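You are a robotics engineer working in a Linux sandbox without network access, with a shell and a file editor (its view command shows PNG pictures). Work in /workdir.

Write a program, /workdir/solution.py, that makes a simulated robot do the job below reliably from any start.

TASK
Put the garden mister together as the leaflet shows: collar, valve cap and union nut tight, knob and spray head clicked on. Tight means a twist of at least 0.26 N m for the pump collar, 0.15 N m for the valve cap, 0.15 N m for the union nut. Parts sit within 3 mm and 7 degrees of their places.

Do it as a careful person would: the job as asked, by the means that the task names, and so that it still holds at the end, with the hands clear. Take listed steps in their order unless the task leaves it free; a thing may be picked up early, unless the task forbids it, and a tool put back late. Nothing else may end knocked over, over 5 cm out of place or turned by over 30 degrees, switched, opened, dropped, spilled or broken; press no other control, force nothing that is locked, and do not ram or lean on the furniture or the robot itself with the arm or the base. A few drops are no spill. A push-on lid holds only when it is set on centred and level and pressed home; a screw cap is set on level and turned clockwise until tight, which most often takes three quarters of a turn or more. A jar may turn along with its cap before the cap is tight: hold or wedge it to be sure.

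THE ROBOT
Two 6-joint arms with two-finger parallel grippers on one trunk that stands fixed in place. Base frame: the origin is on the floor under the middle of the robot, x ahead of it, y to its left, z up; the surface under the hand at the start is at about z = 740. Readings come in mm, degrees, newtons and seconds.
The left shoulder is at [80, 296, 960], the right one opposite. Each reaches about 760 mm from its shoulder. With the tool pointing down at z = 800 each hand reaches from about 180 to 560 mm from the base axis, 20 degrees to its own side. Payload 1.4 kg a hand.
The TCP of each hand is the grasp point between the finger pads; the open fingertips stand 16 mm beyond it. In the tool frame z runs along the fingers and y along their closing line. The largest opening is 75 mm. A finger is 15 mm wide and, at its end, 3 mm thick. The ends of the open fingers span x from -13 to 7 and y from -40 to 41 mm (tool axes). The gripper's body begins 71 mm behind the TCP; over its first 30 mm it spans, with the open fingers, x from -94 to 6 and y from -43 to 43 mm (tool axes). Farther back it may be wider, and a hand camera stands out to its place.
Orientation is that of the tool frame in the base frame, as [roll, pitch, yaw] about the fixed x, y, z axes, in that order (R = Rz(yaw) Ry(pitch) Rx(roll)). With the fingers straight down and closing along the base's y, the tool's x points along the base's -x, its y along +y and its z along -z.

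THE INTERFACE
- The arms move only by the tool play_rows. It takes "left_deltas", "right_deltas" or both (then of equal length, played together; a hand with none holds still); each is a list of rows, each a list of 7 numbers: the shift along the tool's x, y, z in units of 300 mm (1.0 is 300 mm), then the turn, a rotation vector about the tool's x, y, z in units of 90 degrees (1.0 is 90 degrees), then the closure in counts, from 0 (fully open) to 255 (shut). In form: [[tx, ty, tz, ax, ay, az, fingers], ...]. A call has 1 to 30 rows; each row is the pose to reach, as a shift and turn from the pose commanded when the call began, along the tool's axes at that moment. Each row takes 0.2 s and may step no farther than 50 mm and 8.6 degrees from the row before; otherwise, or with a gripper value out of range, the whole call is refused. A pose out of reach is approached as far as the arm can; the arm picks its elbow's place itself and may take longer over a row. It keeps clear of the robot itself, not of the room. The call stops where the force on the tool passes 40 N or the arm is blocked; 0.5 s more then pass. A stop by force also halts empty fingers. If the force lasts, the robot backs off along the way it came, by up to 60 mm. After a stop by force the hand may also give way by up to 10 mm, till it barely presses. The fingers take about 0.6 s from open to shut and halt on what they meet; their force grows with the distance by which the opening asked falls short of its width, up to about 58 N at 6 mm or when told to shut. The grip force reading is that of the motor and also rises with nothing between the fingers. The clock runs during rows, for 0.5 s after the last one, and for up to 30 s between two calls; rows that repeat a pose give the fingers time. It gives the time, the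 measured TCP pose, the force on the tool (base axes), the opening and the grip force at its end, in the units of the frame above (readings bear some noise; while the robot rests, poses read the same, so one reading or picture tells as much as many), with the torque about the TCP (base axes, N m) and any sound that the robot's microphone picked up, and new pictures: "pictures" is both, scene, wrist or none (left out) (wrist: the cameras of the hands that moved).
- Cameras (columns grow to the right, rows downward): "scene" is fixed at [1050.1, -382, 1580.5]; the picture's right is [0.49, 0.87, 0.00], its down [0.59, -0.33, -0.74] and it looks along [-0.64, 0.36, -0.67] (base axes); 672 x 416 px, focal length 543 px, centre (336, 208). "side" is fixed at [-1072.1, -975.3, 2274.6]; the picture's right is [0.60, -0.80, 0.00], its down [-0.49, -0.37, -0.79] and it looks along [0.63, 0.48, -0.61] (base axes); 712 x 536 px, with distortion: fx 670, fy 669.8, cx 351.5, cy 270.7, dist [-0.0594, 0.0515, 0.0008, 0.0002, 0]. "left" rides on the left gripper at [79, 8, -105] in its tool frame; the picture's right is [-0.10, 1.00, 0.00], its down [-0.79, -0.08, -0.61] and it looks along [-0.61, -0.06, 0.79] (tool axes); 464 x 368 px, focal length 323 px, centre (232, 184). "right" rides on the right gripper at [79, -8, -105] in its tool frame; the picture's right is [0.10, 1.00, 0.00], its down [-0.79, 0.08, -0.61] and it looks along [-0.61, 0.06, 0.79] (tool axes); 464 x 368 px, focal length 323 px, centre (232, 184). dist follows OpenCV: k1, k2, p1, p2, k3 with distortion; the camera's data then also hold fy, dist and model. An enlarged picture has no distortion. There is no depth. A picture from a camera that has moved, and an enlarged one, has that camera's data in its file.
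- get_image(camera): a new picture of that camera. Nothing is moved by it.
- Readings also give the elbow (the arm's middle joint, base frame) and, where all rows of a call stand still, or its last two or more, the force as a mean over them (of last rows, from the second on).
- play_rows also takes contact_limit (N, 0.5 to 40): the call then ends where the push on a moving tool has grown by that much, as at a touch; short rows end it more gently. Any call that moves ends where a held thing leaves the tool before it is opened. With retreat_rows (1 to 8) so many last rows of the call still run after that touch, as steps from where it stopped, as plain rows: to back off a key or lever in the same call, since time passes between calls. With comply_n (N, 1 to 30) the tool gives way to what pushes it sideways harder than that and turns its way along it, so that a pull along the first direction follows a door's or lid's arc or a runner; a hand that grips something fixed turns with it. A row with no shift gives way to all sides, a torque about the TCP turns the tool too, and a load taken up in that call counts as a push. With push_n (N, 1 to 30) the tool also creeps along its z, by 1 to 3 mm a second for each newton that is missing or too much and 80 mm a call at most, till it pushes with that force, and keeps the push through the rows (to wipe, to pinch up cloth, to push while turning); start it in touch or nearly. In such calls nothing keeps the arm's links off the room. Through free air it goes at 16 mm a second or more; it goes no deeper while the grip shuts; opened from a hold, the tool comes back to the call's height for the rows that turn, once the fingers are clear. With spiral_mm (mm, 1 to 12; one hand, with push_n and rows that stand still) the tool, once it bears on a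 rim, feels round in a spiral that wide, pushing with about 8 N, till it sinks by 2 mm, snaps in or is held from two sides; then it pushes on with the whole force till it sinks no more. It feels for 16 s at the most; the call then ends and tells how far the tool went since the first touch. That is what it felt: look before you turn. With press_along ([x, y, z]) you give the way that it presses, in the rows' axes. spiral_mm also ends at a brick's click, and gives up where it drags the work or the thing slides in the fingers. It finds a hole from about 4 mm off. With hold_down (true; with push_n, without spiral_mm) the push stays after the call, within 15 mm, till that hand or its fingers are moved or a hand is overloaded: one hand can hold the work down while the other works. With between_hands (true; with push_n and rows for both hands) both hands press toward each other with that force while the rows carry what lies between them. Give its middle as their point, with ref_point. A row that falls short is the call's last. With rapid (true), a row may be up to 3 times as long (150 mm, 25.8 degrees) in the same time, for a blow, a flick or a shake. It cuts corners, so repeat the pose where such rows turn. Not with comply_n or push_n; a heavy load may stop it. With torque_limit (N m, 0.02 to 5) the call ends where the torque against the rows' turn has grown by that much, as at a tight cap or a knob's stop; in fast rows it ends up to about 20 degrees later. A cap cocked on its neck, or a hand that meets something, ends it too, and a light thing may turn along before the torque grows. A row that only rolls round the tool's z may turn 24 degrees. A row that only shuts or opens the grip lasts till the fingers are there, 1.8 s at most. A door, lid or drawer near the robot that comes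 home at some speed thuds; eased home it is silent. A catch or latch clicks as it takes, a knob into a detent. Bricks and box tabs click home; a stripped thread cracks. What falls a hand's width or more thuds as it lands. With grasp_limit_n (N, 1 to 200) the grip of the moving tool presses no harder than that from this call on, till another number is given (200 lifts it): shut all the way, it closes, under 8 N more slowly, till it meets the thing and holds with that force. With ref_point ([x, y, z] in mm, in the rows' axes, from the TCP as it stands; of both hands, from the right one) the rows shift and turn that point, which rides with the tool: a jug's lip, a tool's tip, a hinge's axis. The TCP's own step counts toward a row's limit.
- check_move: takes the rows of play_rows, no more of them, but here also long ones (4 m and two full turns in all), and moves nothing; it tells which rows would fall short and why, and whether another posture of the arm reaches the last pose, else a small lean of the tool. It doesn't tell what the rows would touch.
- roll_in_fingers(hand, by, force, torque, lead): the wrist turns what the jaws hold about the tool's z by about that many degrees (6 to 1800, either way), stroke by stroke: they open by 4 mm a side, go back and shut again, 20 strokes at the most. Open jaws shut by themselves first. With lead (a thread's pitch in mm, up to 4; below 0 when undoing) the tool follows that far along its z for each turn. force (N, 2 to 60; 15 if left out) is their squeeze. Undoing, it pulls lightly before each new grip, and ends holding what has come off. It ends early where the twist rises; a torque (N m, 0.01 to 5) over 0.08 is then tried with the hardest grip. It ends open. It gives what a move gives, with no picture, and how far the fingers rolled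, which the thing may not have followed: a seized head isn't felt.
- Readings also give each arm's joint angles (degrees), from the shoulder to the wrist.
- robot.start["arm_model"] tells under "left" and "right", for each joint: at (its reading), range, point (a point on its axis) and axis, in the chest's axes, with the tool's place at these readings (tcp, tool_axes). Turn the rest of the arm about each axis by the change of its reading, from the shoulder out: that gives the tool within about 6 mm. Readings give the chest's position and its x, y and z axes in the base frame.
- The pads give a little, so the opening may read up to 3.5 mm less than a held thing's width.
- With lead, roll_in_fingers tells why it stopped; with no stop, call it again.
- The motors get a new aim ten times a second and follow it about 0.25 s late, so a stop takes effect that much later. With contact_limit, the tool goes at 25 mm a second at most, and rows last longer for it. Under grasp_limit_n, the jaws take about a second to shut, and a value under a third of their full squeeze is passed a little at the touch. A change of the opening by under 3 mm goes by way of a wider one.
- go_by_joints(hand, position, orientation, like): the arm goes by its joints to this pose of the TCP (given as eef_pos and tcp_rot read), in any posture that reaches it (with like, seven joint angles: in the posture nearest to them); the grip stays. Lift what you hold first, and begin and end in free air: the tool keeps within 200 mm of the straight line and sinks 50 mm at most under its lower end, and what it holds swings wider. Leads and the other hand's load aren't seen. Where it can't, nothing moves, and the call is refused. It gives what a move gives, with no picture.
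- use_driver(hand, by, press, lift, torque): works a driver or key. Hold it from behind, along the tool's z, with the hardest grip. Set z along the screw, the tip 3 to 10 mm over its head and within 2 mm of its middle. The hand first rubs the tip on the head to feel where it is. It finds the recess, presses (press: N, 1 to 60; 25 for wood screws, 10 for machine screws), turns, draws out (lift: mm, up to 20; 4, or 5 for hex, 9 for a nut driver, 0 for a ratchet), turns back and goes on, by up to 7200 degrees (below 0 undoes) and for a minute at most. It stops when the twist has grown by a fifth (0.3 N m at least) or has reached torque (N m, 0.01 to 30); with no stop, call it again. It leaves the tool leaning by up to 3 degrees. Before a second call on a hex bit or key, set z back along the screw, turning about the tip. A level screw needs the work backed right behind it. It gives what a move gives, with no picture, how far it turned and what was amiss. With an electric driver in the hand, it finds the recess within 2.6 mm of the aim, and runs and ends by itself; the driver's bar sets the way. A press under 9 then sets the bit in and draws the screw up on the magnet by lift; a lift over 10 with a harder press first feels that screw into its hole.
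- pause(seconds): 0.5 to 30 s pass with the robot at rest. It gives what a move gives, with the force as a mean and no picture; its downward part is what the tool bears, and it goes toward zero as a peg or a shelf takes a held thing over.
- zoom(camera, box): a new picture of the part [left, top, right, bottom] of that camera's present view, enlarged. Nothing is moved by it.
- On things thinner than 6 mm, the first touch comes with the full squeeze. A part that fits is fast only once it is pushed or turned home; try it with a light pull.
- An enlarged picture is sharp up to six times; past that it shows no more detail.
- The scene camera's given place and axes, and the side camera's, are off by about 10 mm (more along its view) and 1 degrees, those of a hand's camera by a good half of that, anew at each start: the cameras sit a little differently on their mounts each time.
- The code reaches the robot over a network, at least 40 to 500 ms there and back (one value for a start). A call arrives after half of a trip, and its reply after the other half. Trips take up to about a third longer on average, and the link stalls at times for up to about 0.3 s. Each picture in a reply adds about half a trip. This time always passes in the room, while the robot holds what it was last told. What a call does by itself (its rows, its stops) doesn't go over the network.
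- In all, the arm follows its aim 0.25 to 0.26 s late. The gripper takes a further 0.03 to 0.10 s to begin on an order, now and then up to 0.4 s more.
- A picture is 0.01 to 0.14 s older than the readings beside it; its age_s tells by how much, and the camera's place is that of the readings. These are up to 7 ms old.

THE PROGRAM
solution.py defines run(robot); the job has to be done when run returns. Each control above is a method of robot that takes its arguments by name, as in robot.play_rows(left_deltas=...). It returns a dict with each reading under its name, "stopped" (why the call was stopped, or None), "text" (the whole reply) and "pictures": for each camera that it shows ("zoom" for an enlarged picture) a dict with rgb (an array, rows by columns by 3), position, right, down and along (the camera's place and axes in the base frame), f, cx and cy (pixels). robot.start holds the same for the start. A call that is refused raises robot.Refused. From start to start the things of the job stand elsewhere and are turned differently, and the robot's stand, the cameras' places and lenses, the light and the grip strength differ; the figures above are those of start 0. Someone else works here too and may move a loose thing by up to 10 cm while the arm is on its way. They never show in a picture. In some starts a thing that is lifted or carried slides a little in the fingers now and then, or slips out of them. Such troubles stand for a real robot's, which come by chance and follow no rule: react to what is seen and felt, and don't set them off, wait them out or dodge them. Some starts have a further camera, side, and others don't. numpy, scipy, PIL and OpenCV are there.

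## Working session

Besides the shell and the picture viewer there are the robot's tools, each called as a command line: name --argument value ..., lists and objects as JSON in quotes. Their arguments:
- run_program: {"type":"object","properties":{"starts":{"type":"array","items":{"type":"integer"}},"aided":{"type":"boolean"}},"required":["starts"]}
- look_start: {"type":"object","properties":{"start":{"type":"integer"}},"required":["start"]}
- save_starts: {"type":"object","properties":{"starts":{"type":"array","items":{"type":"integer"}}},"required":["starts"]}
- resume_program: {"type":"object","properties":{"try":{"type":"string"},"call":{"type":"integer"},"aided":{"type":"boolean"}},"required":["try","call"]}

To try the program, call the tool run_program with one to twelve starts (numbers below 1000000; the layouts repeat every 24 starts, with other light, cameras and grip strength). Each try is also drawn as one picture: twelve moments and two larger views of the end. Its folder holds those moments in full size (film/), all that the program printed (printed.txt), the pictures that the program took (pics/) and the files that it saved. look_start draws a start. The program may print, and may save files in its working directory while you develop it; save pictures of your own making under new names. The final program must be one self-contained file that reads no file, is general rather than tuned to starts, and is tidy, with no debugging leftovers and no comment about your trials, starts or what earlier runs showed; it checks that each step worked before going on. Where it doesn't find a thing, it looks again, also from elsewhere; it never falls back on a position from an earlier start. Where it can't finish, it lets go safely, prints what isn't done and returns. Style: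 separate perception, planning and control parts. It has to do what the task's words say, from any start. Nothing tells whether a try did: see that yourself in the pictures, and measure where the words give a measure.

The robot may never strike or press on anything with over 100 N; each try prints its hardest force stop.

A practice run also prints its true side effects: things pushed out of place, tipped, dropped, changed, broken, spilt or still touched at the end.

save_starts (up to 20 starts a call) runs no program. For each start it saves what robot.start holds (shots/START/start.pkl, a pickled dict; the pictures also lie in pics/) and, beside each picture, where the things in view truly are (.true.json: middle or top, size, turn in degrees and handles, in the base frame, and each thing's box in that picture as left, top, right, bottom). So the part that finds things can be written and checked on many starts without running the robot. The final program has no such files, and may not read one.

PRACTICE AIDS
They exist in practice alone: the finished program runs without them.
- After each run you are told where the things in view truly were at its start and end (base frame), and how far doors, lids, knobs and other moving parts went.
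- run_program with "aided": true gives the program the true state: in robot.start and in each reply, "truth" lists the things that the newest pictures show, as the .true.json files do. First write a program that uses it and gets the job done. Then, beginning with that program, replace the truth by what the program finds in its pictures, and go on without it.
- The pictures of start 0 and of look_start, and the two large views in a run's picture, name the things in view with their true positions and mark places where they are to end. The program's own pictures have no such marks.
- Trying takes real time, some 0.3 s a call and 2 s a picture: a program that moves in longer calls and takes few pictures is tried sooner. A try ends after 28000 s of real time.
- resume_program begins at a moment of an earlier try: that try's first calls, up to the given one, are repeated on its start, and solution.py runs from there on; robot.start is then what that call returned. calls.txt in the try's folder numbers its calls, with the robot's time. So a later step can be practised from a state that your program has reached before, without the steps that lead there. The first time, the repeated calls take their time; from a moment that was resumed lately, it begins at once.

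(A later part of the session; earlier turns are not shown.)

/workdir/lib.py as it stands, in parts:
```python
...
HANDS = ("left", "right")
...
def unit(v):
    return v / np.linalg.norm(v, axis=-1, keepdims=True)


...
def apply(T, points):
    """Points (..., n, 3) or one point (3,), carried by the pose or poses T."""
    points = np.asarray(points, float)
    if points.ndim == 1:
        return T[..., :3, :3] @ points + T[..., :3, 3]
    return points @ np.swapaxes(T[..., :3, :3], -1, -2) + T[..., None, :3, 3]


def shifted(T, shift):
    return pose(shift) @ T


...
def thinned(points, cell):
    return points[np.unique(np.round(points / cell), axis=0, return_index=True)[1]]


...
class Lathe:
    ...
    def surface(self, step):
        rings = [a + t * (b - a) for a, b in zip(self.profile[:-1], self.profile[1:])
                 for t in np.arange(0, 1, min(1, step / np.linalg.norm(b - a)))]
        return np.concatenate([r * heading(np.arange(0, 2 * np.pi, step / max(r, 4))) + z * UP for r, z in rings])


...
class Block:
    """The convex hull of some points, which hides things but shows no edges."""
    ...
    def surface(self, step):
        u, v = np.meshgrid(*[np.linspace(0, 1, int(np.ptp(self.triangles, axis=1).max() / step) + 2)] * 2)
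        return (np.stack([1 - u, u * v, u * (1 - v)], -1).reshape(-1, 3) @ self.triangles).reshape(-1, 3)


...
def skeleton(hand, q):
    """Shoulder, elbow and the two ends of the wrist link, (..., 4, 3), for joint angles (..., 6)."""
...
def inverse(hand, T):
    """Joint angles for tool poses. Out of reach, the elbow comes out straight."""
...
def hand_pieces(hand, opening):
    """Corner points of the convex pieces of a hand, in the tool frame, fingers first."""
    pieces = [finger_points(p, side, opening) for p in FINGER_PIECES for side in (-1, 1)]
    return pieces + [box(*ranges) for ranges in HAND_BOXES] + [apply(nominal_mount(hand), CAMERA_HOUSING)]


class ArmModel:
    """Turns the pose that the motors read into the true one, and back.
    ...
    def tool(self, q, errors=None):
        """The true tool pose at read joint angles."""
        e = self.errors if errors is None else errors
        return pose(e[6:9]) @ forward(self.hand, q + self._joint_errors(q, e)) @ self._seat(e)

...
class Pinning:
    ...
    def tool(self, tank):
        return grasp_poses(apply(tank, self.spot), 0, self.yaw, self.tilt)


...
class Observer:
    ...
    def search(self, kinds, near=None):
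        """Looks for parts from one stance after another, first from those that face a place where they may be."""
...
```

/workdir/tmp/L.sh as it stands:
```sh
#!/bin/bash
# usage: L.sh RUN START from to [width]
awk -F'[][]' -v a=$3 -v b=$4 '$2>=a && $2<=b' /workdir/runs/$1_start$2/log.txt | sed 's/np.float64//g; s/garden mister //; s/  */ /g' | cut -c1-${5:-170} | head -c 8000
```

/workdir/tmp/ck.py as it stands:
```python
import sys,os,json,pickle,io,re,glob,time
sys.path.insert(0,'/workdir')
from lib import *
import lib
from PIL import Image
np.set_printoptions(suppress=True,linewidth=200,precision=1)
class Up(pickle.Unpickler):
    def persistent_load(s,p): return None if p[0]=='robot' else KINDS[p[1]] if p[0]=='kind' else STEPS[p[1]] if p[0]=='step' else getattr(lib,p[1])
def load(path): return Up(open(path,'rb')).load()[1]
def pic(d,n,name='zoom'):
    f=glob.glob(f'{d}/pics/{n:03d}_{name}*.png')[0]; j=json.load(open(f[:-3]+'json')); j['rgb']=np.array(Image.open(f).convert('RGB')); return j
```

```bash
cd /workdir && cat > tmp/t33.py <<'EOF'
from ck import *
out=pickle.load(open('/workdir/runs/034_start0/self.pkl','rb'))
arms={h:ArmModel(h) for h in HANDS}
def parts(h,q):
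    T=arms[h].tool(q); P=hand_pieces(h,75); names=['tip','tip','blade','blade','heel','heel','slide','slide','rails','motor','stalk','cam']
    d={}
    for n,p in zip(names,P): d.setdefault(n,[]).append(apply(T,thinned(Block(p).surface(5),4)))
    d={n:(np.concatenate(v),0) for n,v in d.items()}
    b=skeleton(h,q)
    for n,a,c in zip(('upper','fore','link'),b[:-1],b[1:]): d[n]=(np.linspace(a,c,30),45)
    return d
res=[]; data=[]
for qr,Ts,t in out:
    m=re.search(r'\(row (\d+): ([^;]*); short by ([\d.]+)',t)
    if not m or 'other arm' not in m[2] or int(m[1])==1: continue
    i=int(m[1])-1; d=unit(Ts[0,:3,3]-Ts[1,:3,3]); T=shifted(Ts[i],d*min(float(m[3]),7.2)*0.5); ql=inverse('left',T)
    A,B=parts('left',ql),parts('right',qr)
    g=sorted((cKDTree(pb).query(pa)[0].min()-ra-rb,a,b) for a,(pa,ra) in A.items() for b,(pb,rb) in B.items())
    res.append(g[:3]); data.append((ql,qr))
pickle.dump(data,open('/workdir/tmp/selfb.pkl','wb'))
res.sort(key=lambda g:-g[0][0]); print(len(res),np.percentile([g[0][0] for g in res],[0,10,50,90,100]))
for g in res[:28]: print(' | '.join(f'{x:.0f} {a}-{b}' for x,a,b in g))
print()
for g in res[-12:]: print(' | '.join(f'{x:.0f} {a}-{b}' for x,a,b in g))
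EOF
cd tmp && python3 t33.py
```

```text
132 [-35.1 -15.    0.4  26.8  48. ]
48 tip-slide | 50 tip-blade | 52 blade-slide
48 motor-heel | 48 rails-heel | 49 link-heel
46 link-slide | 47 link-blade | 56 motor-slide
43 link-slide | 46 motor-slide | 47 link-blade
42 link-blade | 42 link-slide | 44 motor-slide
36 motor-tip | 43 motor-blade | 44 motor-slide
36 slide-link | 40 blade-link | 41 heel-link
29 slide-blade | 29 slide-tip | 33 rails-blade
29 heel-tip | 29 slide-tip | 30 slide-blade
29 rails-heel | 37 motor-heel | 39 slide-heel
28 motor-heel | 29 motor-slide | 38 slide-tip
28 heel-fore | 34 slide-fore | 35 heel-upper
27 slide-link | 32 slide-motor | 32 motor-motor
27 rails-blade | 27 slide-blade | 27 heel-tip
26 motor-slide | 26 motor-blade | 28 fore-blade
25 motor-cam | 30 motor-stalk | 33 motor-slide
25 rails-blade | 31 rails-tip | 33 slide-blade
24 tip-fore | 24 heel-fore | 25 tip-upper
24 motor-motor | 31 motor-link | 43 link-rails
24 heel-rails | 28 blade-slide | 29 slide-rails
19 stalk-blade | 19 stalk-slide | 20 motor-slide
16 rails-slide | 17 rails-rails | 19 motor-rails
15 motor-rails | 17 motor-slide | 20 rails-slide
15 rails-fore | 16 motor-fore | 18 slide-fore
15 motor-motor | 22 link-motor | 27 fore-motor
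15 motor-slide | 21 motor-blade | 22 motor-rails
12 motor-link | 12 rails-cam | 16 motor-motor
11 rails-fore | 14 motor-fore | 14 heel-link

-18 heel-link | -17 slide-link | -1 rails-link
-19 slide-fore | -16 heel-fore | -7 rails-fore
-19 link-heel | -12 link-slide | -1 link-blade
-19 link-heel | -15 link-slide | -5 link-rails
-20 heel-fore | -11 slide-fore | 6 rails-fore
-21 heel-fore | -15 slide-fore | 3 rails-fore
-22 heel-fore | -8 blade-fore | -8 slide-fore
-23 heel-link | -19 slide-link | 1 heel-motor
-23 heel-fore | -12 slide-fore | -12 heel-link
-23 heel-link | -23 slide-link | -7 rails-link
-28 slide-fore | -28 heel-fore | -19 rails-fore
-35 heel-link | -27 slide-link | -12 rails-link
```

```bash
cd /workdir && grep -h "SEAT" runs/03[1-3]_*/log.txt | sed 's/^\[[0-9]*\] SEAT //' | awk '{k=$2; split($3,a,"/"); if(a[1]+0>0) s[k]=s[k] " " a[1]} END{for(k in s) print k, s[k]}' | cut -c1-200; tmp/L.sh 033 1 735 740; python3 - <<'EOF'
import json,glob,numpy as np
out=[]
for s in range(12):
    seen={}
    for f in glob.glob(f'/workdir/shots/{s}/pics/*.true.json'):
        j=json.load(open(f)); j=j if isinstance(j,list) else j.get('things',j)
        for t in j: seen[t['name']]=t
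    for n,t in seen.items():
        if 'tray' in n or 'centre' not in t: continue
        c=np.array(t['centre']); r=min(np.hypot(c[0]-60,c[1]-y) for y in (300,-300))
        if r>625: out.append((round(r),s,n.split()[-1],c[:2].round().tolist()))
print(sorted(out,reverse=True))
EOF
```

```text
barrel  0.62 0.76 0.69 0.66 0.48 0.49 0.66 0.74 0.58 0.82
pipe  0.78 0.77 0.80 0.70 0.74 0.78 0.78 0.79 0.56 0.81 0.68
cap  0.73 0.67 0.67 0.65 0.59 0.73 0.72 0.64 0.72 0.75 0.73 0.63 0.65 0.74 0.69 0.68
nut  0.71 0.72 0.75 0.74 0.79 0.78 0.78 0.77 0.74 0.74 0.77 0.73 0.80 0.79
bush  0.62 0.59 0.68 0.65 0.56 0.60 0.55 0.63
plunger  0.71 0.58 0.66 0.73 0.77 0.64 0.58 0.79
tube  0.63 0.56 0.65 0.48 0.46 0.55 0.61 0.45 0.51
pin  0.71 0.82 0.82 0.77 0.83 0.79 0.76 0.74 0.71 0.73 0.81
knob  0.70 0.74
seal  0.43 0.49 0.65 0.28 0.25 0.27 0.31 0.34 0.32 0.46 0.35 0.72 0.61 0.64
spring  0.41 0.42 0.47 0.40 0.45 0.35 0.37 0.43 0.43 0.53
head  0.73 0.44 0.82 0.74 0.69
collar  0.70 0.78 0.38 0.59 0.73 0.75 0.70 0.73 0.52 0.69 0.75 0.72 0.70 0.68
[738] DONE neck seal 237s clock 1519.5 tank ([576.0, -4.0, 811.0], -86.0) 
[738] checkpoint seal
[738] ===== pump barrel ('right', 55, 0, -3.0, True)
[(743, 1, 'head', [803.0, -273.0]), (726, 10, 'knob', [785.0, 340.0]), (657, 6, 'plunger', [673.0, -65.0]), (647, 11, 'bush', [662.0, 63.0]), (647, 2, 'cap', [679.0, -488.0]), (644, 6, 'barrel', [701.0, 366.0]), (638, 10, 'plunger', [658.0, 77.0]), (638, 6, 'tube', [685.0, -170.0]), (626, 0, 'bush', [649.0, 89.0])]
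```

```bash
cd /workdir; wc -l src/*.py dev/*.py; cat build.sh; cat src/a_geometry.py src/b_parts.py
```

```text
   125 src/a_geometry.py
   263 src/b_parts.py
   143 src/c_arm.py
   241 src/d_vision.py
   161 src/e_detect.py
   296 src/f_scene.py
   138 src/g_room.py
   134 src/h_grasp.py
   176 src/i_carry.py
   182 src/k_control.py
   236 src/l_look.py
   196 src/m_skills.py
   155 src/n_screw.py
   136 src/p_job.py
    76 dev/ba.py
    64 dev/ba2.py
    71 dev/base.py
    15 dev/e1.py
    30 dev/e2.py
    39 dev/e3.py
    15 dev/e4.py
    30 dev/e5.py
    22 dev/e6.py
    33 dev/fing.py
    84 dev/fit.py
   126 dev/h.py
    32 dev/kfit.py
    50 dev/off.py
    18 dev/off2.py
    34 dev/shapefit.py
    59 dev/shapes.py
    20 dev/shapes0.py
    23 dev/t.py
    38 dev/tankfit.py
    18 dev/x1.py
    16 dev/x2.py
     8 dev/x3.py
    20 dev/x4.py
    21 dev/x5.py
    11 dev/x6.py
     6 dev/x7.py
    22 dev/x8.py
  3583 total
#!/bin/bash
# usage: build.sh [dev files appended]
cd /workdir; cat src/*.py > lib.py; cat lib.py "$@" > solution.py; python3 -m py_compile solution.py
"""Assembles the garden mister with two arms and their hand cameras.

Lengths are in mm and angles in radians unless a name says otherwise. A pose is a 4 x 4 matrix.
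The file runs from models (parts, arms) over perception and planning to control and the job itself.
"""
import re
from dataclasses import dataclass, field, replace
from functools import cached_property, lru_cache

import cv2
import numpy as np
from scipy.linalg import block_diag
from scipy.spatial import ConvexHull, cKDTree
from scipy.spatial.transform import Rotation

# ======================================================================================
# Geometry
# ======================================================================================

DEG = np.pi / 180
UP = np.array([0.0, 0.0, 1.0])
HANDS = ("left", "right")
TABLE_Z = 740.0
TRAY_Z = 744.0


class Trouble(Exception):
    """A step did not work out."""


def unit(v):
    return v / np.linalg.norm(v, axis=-1, keepdims=True)


def wrap(angle):
    return (angle + np.pi) % (2 * np.pi) - np.pi


def bearing(v):
    return np.arctan2(v[..., 1], v[..., 0])


def heading(angle):
    return np.stack([np.cos(angle), np.sin(angle), np.zeros_like(angle)], -1)


def rotation(vector):
    return Rotation.from_rotvec(vector).as_matrix()


def rotation_vector(matrix):
    return Rotation.from_matrix(matrix).as_rotvec()


def about(axis, angle):
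    """Rotation matrices about coordinate axis 0, 1 or 2, for any array of angles."""
    angle = np.asarray(angle, float)
    i, j = (axis + 1) % 3, (axis + 2) % 3
    out = np.zeros(angle.shape + (3, 3))
    out[..., axis, axis] = 1
    out[..., i, i] = out[..., j, j] = np.cos(angle)
    out[..., j, i] = np.sin(angle)
    out[..., i, j] = -np.sin(angle)
    return out


def pose(position=(0, 0, 0), rot=np.eye(3)):
    position = np.asarray(position, float)
    out = np.zeros(np.broadcast_shapes(position.shape[:-1], rot.shape[:-2]) + (4, 4))
    out[..., :3, :3], out[..., :3, 3], out[..., 3, 3] = rot, position, 1
    return out


def invert(T):
    return np.linalg.inv(T)


def apply(T, points):
    """Points (..., n, 3) or one point (3,), carried by the pose or poses T."""
    points = np.asarray(points, float)
    if points.ndim == 1:
        return T[..., :3, :3] @ points + T[..., :3, 3]
    return points @ np.swapaxes(T[..., :3, :3], -1, -2) + T[..., None, :3, 3]


def shifted(T, shift):
    return pose(shift) @ T


def turned(T, vector, centre):
    """T turned by a rotation vector about a point, both in the base frame."""
    R = rotation(vector)
    return pose(centre - R @ centre, R) @ T


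def levelled(T, like, point):
    """T tipped about one of its points till it leans as another pose does."""
    return turned(T, np.cross(T[:3, :3] @ like[2, :3], UP), apply(T, point))


def blend(A, B, fractions):
    """Poses on the straight way from A to B."""
    t = np.asarray(fractions, float)[:, None]
    turn = rotation_vector(A[:3, :3].T @ B[:3, :3])
    return pose(A[:3, 3] + t * (B[:3, 3] - A[:3, 3]), A[:3, :3] @ rotation(t * turn))


def distance(A, B):
    """Shift and turn between two poses."""
    return np.linalg.norm(A[:3, 3] - B[:3, 3]), np.linalg.norm(rotation_vector(A[:3, :3].T @ B[:3, :3]))


def box(xs, ys, zs):
    return np.array([(x, y, z) for x in xs for y in ys for z in zs], float)


def thinned(points, cell):
    return points[np.unique(np.round(points / cell), axis=0, return_index=True)[1]]


def hand_rotation(yaw, tilt):
    """Tool axes with the camera's side facing away from `yaw` and the fingers tilted towards it."""
    return about(2, yaw) @ about(1, -np.asarray(tilt, float)) @ np.diag([-1.0, 1.0, -1.0])


# ======================================================================================
# Models of the parts
# ======================================================================================


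class Lathe:
    """A solid of revolution about z, given by its profile of (radius, height), the outside running upwards."""

    def __init__(self, *profile, open_ends=False):
        self.profile = np.array(profile, float)
        closed = np.allclose(self.profile[0], self.profile[-1])
        self.rims = self.profile[1:-1] if open_ends else self.profile[:-1] if closed else self.profile

    def blocks(self, eye, points, margin=0.25):
        """Whether the solid lies between the eye and each point."""
        d = unit(eye - points)
        (x, y, z), (dx, dy, dz) = points.T[:, :, None], d.T[:, :, None]
        (r0, z0), (r1, z1) = self.profile[:-1].T, self.profile[1:].T
        with np.errstate(all="ignore"):
            t = (z0 - z) / dz
            r = np.hypot(x + t * dx, y + t * dy)
            hit = (z0 == z1) & (t > margin) & ((r - r0) * (r - r1) < 0)
            slope = (r1 - r0) / (z1 - z0)
            r = r0 + slope * (z - z0)
            a, b = dx ** 2 + dy ** 2 - (slope * dz) ** 2, x * dx + y * dy - r * slope * dz
            root = np.sqrt(b * b - a * (x ** 2 + y ** 2 - r ** 2))
            for t in ((-b - root) / a, (-b + root) / a):
                hit |= (root > margin * abs(a)) & (t > margin) & ((z + t * dz - z0) * (z + t * dz - z1) <= 0)
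        return hit.any(1)

    def edges(self, eye, step):
        """Points and tangents along the rims and the contour lines."""
        found = []
        for r, z in self.rims[self.rims[:, 0] > 0.5]:
            count = int(np.clip(2 * np.pi * r / step, 10, 90))
            angle = bearing(eye) + (np.arange(count) + 0.5) * 2 * np.pi / count
            found.append((r * heading(angle) + z * UP, heading(angle + np.pi / 2)))
        for (r0, z0), (r1, z1) in zip(self.profile[:-1], self.profile[1:]):
            if z1 - z0 > 2.4:
                cosine = (r0 - (r1 - r0) * (z0 - eye[2]) / (z1 - z0)) / (np.hypot(*eye[:2]) + 1e-6)
                for side in (-1, 1) if abs(cosine) < 1 else ():
                    out = heading(bearing(eye) + side * np.arccos(cosine))
                    found += Wire([r0 * out + z0 * UP, r1 * out + z1 * UP]).edges(eye, step)
        return found

    def surface(self, step):
        rings = [a + t * (b - a) for a, b in zip(self.profile[:-1], self.profile[1:])
                 for t in np.arange(0, 1, min(1, step / np.linalg.norm(b - a)))]
        return np.concatenate([r * heading(np.arange(0, 2 * np.pi, step / max(r, 4))) + z * UP for r, z in rings])


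class Wire:
    """A line through corner points that shows as an edge and hides nothing."""

    def __init__(self, corners):
        self.corners = np.array(corners, float)

    def blocks(self, eye, points):
        return np.zeros(len(points), bool)

    def edges(self, eye, step):
        found = []
        for a, b in zip(self.corners[:-1], self.corners[1:]):
            count = int(np.clip(np.linalg.norm(b - a) / step, 1, 45))
            found.append((a + (np.arange(count)[:, None] + 0.5) / count * (b - a), np.tile(unit(b - a), (count, 1))))
        return found


class Block:
    """The convex hull of some points, which hides things but shows no edges."""

    def __init__(self, corners, margin=0.0):
        hull = ConvexHull(corners)
        self.planes = np.unique(hull.equations.round(5), axis=0) - [0, 0, 0, margin]
        self.triangles = hull.points[hull.simplices]

    def blocks(self, eye, points):
        start = points @ self.planes[:, :3].T + self.planes[:, 3]
        rate = (eye - points) @ self.planes[:, :3].T + 1e-9
        enter = np.where(rate < 0, -start / rate, 0).max(1)
        return enter < np.where(rate > 0, -start / rate, 1).min(1)

    def edges(self, eye, step):
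        return []

    def surface(self, step):
        u, v = np.meshgrid(*[np.linspace(0, 1, int(np.ptp(self.triangles, axis=1).max() / step) + 2)] * 2)
        return (np.stack([1 - u, u * v, u * (1 - v)], -1).reshape(-1, 3) @ self.triangles).reshape(-1, 3)


@dataclass
class Body:
    """Shapes, each with its pose in the body, at a pose in the base frame."""

    pieces: list
    pose: np.ndarray

    def blocks(self, eye, points):
        hit = np.zeros(len(points), bool)
        for shape, seat in self.pieces:
            local = invert(self.pose @ seat)
            hit |= shape.blocks(apply(local, eye), apply(local, points))
        return hit

    def about(self, point):
        """The same body with its origin at a point."""
        return Body([(shape, pose(-point) @ self.pose @ seat) for shape, seat in self.pieces], pose(point))

    def outline(self, eye, step):
        """Points and tangents of the edges that the body itself does not hide from the eye."""
        points, tangents = [], []
        for shape, seat in self.pieces:
            T = self.pose @ seat
            for p, t in shape.edges(apply(invert(T), eye), step):
                points.append(apply(T, p))
                tangents.append(t @ T[:3, :3].T)
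        points, tangents = np.concatenate(points), np.concatenate(tangents)
        seen = ~self.blocks(eye, points)
        return points[seen], tangents[seen]


@dataclass(eq=False)
class Kind:
    """What a part looks like. Its origin is on its axis at its foot.

    `colours` are rings (radius, height, colour) on the round main shape. A part that is not round has `extras`,
    further shapes with their poses, and `marks`, coloured points (x, y, z, colour) that tell how it is turned.
    `clarity` is the share of the model's edges that truly show.
    """

    name: str
    shape: Lathe
    colours: list
    extras: list = field(default_factory=list)
    marks: list = field(default_factory=list)
    clarity: float = 1.0

    @property
    def radius(self):
        return self.shape.profile[:, 0].max()

    @property
    def height(self):
        return self.shape.profile[:, 1].max()

    @property
    def centre(self):
        return (self.shape.profile[:, 1].min() + self.height) / 2 * UP

    @cached_property
    def cloud(self):
        """Points all over the part's surface."""
        points = np.concatenate([apply(seat, shape.surface(5)) for shape, seat in self.body(pose()).pieces])
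        return thinned(points, 9 if np.ptp(points[:, 0]) > 150 else 4.5)

    def body(self, T):
        return Body([(self.shape, pose())] + self.extras, T)


def threaded_port(outer, bore, top):
    return Lathe((outer, 117), (outer, TANK_TOP), (outer, top - 0.85), (outer - 0.85, top), (bore + 1.1, top),
                 (bore, top - 1.1), (bore, 110), open_ends=True)


TANK_TOP, VALVE, NECK, OUTLET = 118.0, 67.0, 0.0, -67.0
PORTS = {VALVE: threaded_port(10.9, 6.66, 133.8), NECK: threaded_port(25.8, 20.05, 142), OUTLET: threaded_port(10.9, 4.37, 133.8)}
TANK_HULL = [(sx * x, sy * y, z) for sx in (-1, 1) for sy in (-1, 1) for z, inset in ((0, 0), (106, 0), (TANK_TOP - 0.5, 12))
             for x, y in ((98 - inset, 30), (92 - inset, 50 - inset), (70, 58 - inset))]
NOZZLE = Lathe((5.95, 10), (5.95, 24), (6.45, 24), (6.45, 30), (2.4, 36), (0, 36), open_ends=True)
NOZZLE_MIDDLE = np.array([23, 0, 20.7])

TANK = Kind("tank", PORTS[NECK], [(23, 142, "white"), (25.8, 131, "white")],
            [(PORTS[x], pose([x, 0, 0])) for x in (VALVE, OUTLET)]
            + [(Block(TANK_HULL), pose()), (Block(box((-147, -98), (-8, 8), (18, 103))), pose())],
            [(x, y, TANK_TOP, "white") for x in (-82, -42, 42, 82) for y in (-28, 28)]
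            + [(x, 0, z, "green") for x, z in ((-110, 98), (-120, 98), (-130, 96), (-139, 82), (-139, 65))])
PIN = Kind("valve pin", Lathe((0, 0), (6.45, 0), (6.45, 6.4), (2.95, 6.4), (2.95, 36.8), (2, 37.8), (0, 37.8)),
           [(6.45, 3, "red"), (4.7, 6.4, "red"), (2.95, 18, "red"), (2.95, 30, "red")])
SPRING = Kind("valve spring", Lathe((4.65, 0), (5.95, 0), (5.95, 19.3), (4.65, 19.3), (4.65, 0)),
              [(5.95, 5, "steel"), (5.95, 14, "steel"), (5.3, 19.3, "steel")], clarity=0.75)
CAP = Kind("valve cap", Lathe((11.5, 0), (14.55, 0), (14.55, 19.9), (13.5, 21), (3.65, 21), (3.65, 18), (11.5, 18), (11.5, 0)),
           [(14.55, 10, "red"), (7, 21, "red"), (11.5, 21, "red")])
TUBE = Kind("dip tube", Lathe((0, 0), (4.1, 0), (4.1, 108), (9.55, 108), (9.55, 116.1), (4.3, 116.1), (4.3, 110), (0, 110)),
            [(4.1, z, "white") for z in (45, 65, 85)] + [(7.2, 116.1, "white")])
RISER = Kind("riser pipe", Lathe((0, 0), (3.7, 0), (3.7, 5.5), (9.5, 5.5), (9.5, 8.4), (4.47, 8.4), (4.47, 72.2), (3.28, 73.4),
                                 (0, 73.4)),
             [(7.2, 8.4, "brass")] + [(4.47, z, "brass") for z in (25, 45, 65)])
NUT = Kind("union nut", Lathe((11.5, 0), (14.55, 0), (14.55, 23.85), (13.5, 24.9), (5.1, 24.9), (5.1, 22), (11.5, 22), (11.5, 0)),
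           [(14.55, 12, "black"), (8, 24.9, "black"), (11.5, 24.9, "black")])
SEAL = Kind("neck seal", Lathe((18.5, 0), (19.7, 0), (19.7, 3.6), (25.45, 3.6), (25.45, 8.8), (19.6, 8.8), (18.5, 7.7), (18.5, 0)),
            [(22.3, 8.8, "black"), (25.45, 6, "black")], clarity=0.85)
BARREL = Kind("pump barrel", Lathe((0, 0), (18.07, 0), (18.07, 91.5), (25.5, 91.5), (25.5, 99.15), (16.8, 99.15), (15.33, 97.7),
                                   (15.33, 5), (0, 5)),
              [(18.07, 25, "white"), (18.07, 60, "white"), (21, 99.15, "white")])
PLUNGER = Kind("pump plunger", Lathe((0, 0), (13.9, 0), (14.9, 1), (14.9, 12.85), (6, 12.85), (6, 133.5), (4.5, 135), (0, 135)),
               [(10.5, 12.85, "black")] + [(6, z, "white") for z in (40, 80, 120)])
BUSH = Kind("guide bush", Lathe((6.35, 0), (15, 0), (15, 7.2), (20, 7.2), (20, 9.8), (11, 9.8), (11, 22), (10, 23), (6.35, 23),
                                (6.35, 0)),
            [(15.5, 9.8, "orange"), (11, 16, "orange"), (8.3, 23, "orange")])
COLLAR = Kind("pump collar", Lathe((26.5, 0), (29.75, 0), (29.75, 27.7), (28.05, 29.4), (11.7, 29.4), (11.7, 26.8), (26.5, 26.8),
                                   (26.5, 0)),
              [(29.75, 14, "black"), (16, 29.4, "black"), (24, 29.4, "black")])
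HEAD = Kind("spray head", Lathe((4.6, 0), (10.95, 0), (10.95, 26.65), (8, 29.7), (0, 29.7)),
            [(10.95, 8, "green"), (10.95, 20, "green"), (5, 29.7, "green")],
            [(NOZZLE, pose([0, 0, 20.7], about(1, np.pi / 2)))],
            [(x, 0, 20.7, colour) for x, colour in ((16, "green"), (20, "green"), (27, "brass"), (31, "brass"))])
KNOB = Kind("pump knob", Lathe((6.2, 0), (11, 0), (11, 17.55), (19.95, 17.55), (19.95, 26), (16.45, 29.55), (0, 29.55)),
            [(19.95, 22, "green"), (6, 29.55, "green"), (14, 29.55, "green")])
KINDS = (TANK, PIN, SPRING, CAP, TUBE, RISER, NUT, SEAL, BARREL, PLUNGER, BUSH, COLLAR, HEAD, KNOB)


@dataclass(eq=False)
class Step:
    """A line of the leaflet. Heights of a part are those of its foot above the table."""

    kind: Kind
    port: float        # where along the tank it goes
    seat: float        # its height when home
    low: float         # how near its foot the fingers reach
    width: float       # its width there
    squeeze: float     # N
    gates: tuple       # the heights at which it has to find its way into or over something
    rest: float = 0    # how far above its seat it comes to rest before it is screwed or clicked on
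    twist: float = 0   # N m at which it counts as tight, if it is screwed on
    wall: float = 0    # the radius of its wall, if it is so soft that it has to be taken by that

    @property
    def pitch(self):
        """How far a screwed part sinks per radian."""
        return self.rest / THREAD_TURN

    @property
    def clicks(self):
        return self.rest > 0 and not self.twist

    @property
    def set_on(self):
        """How far above its seat it is let go."""
        return self.rest if self.twist else 0

    def place(self, above_seat=0.0):
        """Its pose on the tank."""
        return pose([self.port, 0, self.seat + above_seat], about(2, -np.pi / 2))


THREAD_TURN = 915 * DEG  # from resting on the thread to tight
STEPS = (
    Step(PIN, VALVE, 116, 26, 5.9, 20, (133.8,)),
    Step(SPRING, VALVE, 122.6, 11, 11.9, 12, (153.8, 133.8)),
    Step(CAP, VALVE, 125.9, 7, 28.5, 25, (136,), 5.1, 0.15),
    Step(TUBE, OUTLET, 25.8, 109, 19, 25, (133.8,)),
    Step(RISER, OUTLET, 136.6, 45, 8.9, 25, (141.9,)),
    Step(NUT, OUTLET, 125.9, 9, 28.5, 25, (210, 135), 5.1, 0.15),
    Step(SEAL, NECK, 138.4, 4, 7, 12, (142,), wall=22),
    Step(BARREL, NECK, 55.4, 91, 50, 25, (147.2,)),
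    Step(PLUNGER, NECK, 59.5, 108, 12, 25, (154.8,)),
    Step(BUSH, NECK, 147.6, 14, 22, 20, (194.5, 154.6)),
    Step(COLLAR, NECK, 131.3, 11, 58.5, 30, (154.8,), 7.8, 0.26),
    Step(HEAD, OUTLET, 196.3, 12, 22, 40, (210,), 6),
    Step(KNOB, NECK, 178, 18, 40, 40, (194.5,), 5),
)
```

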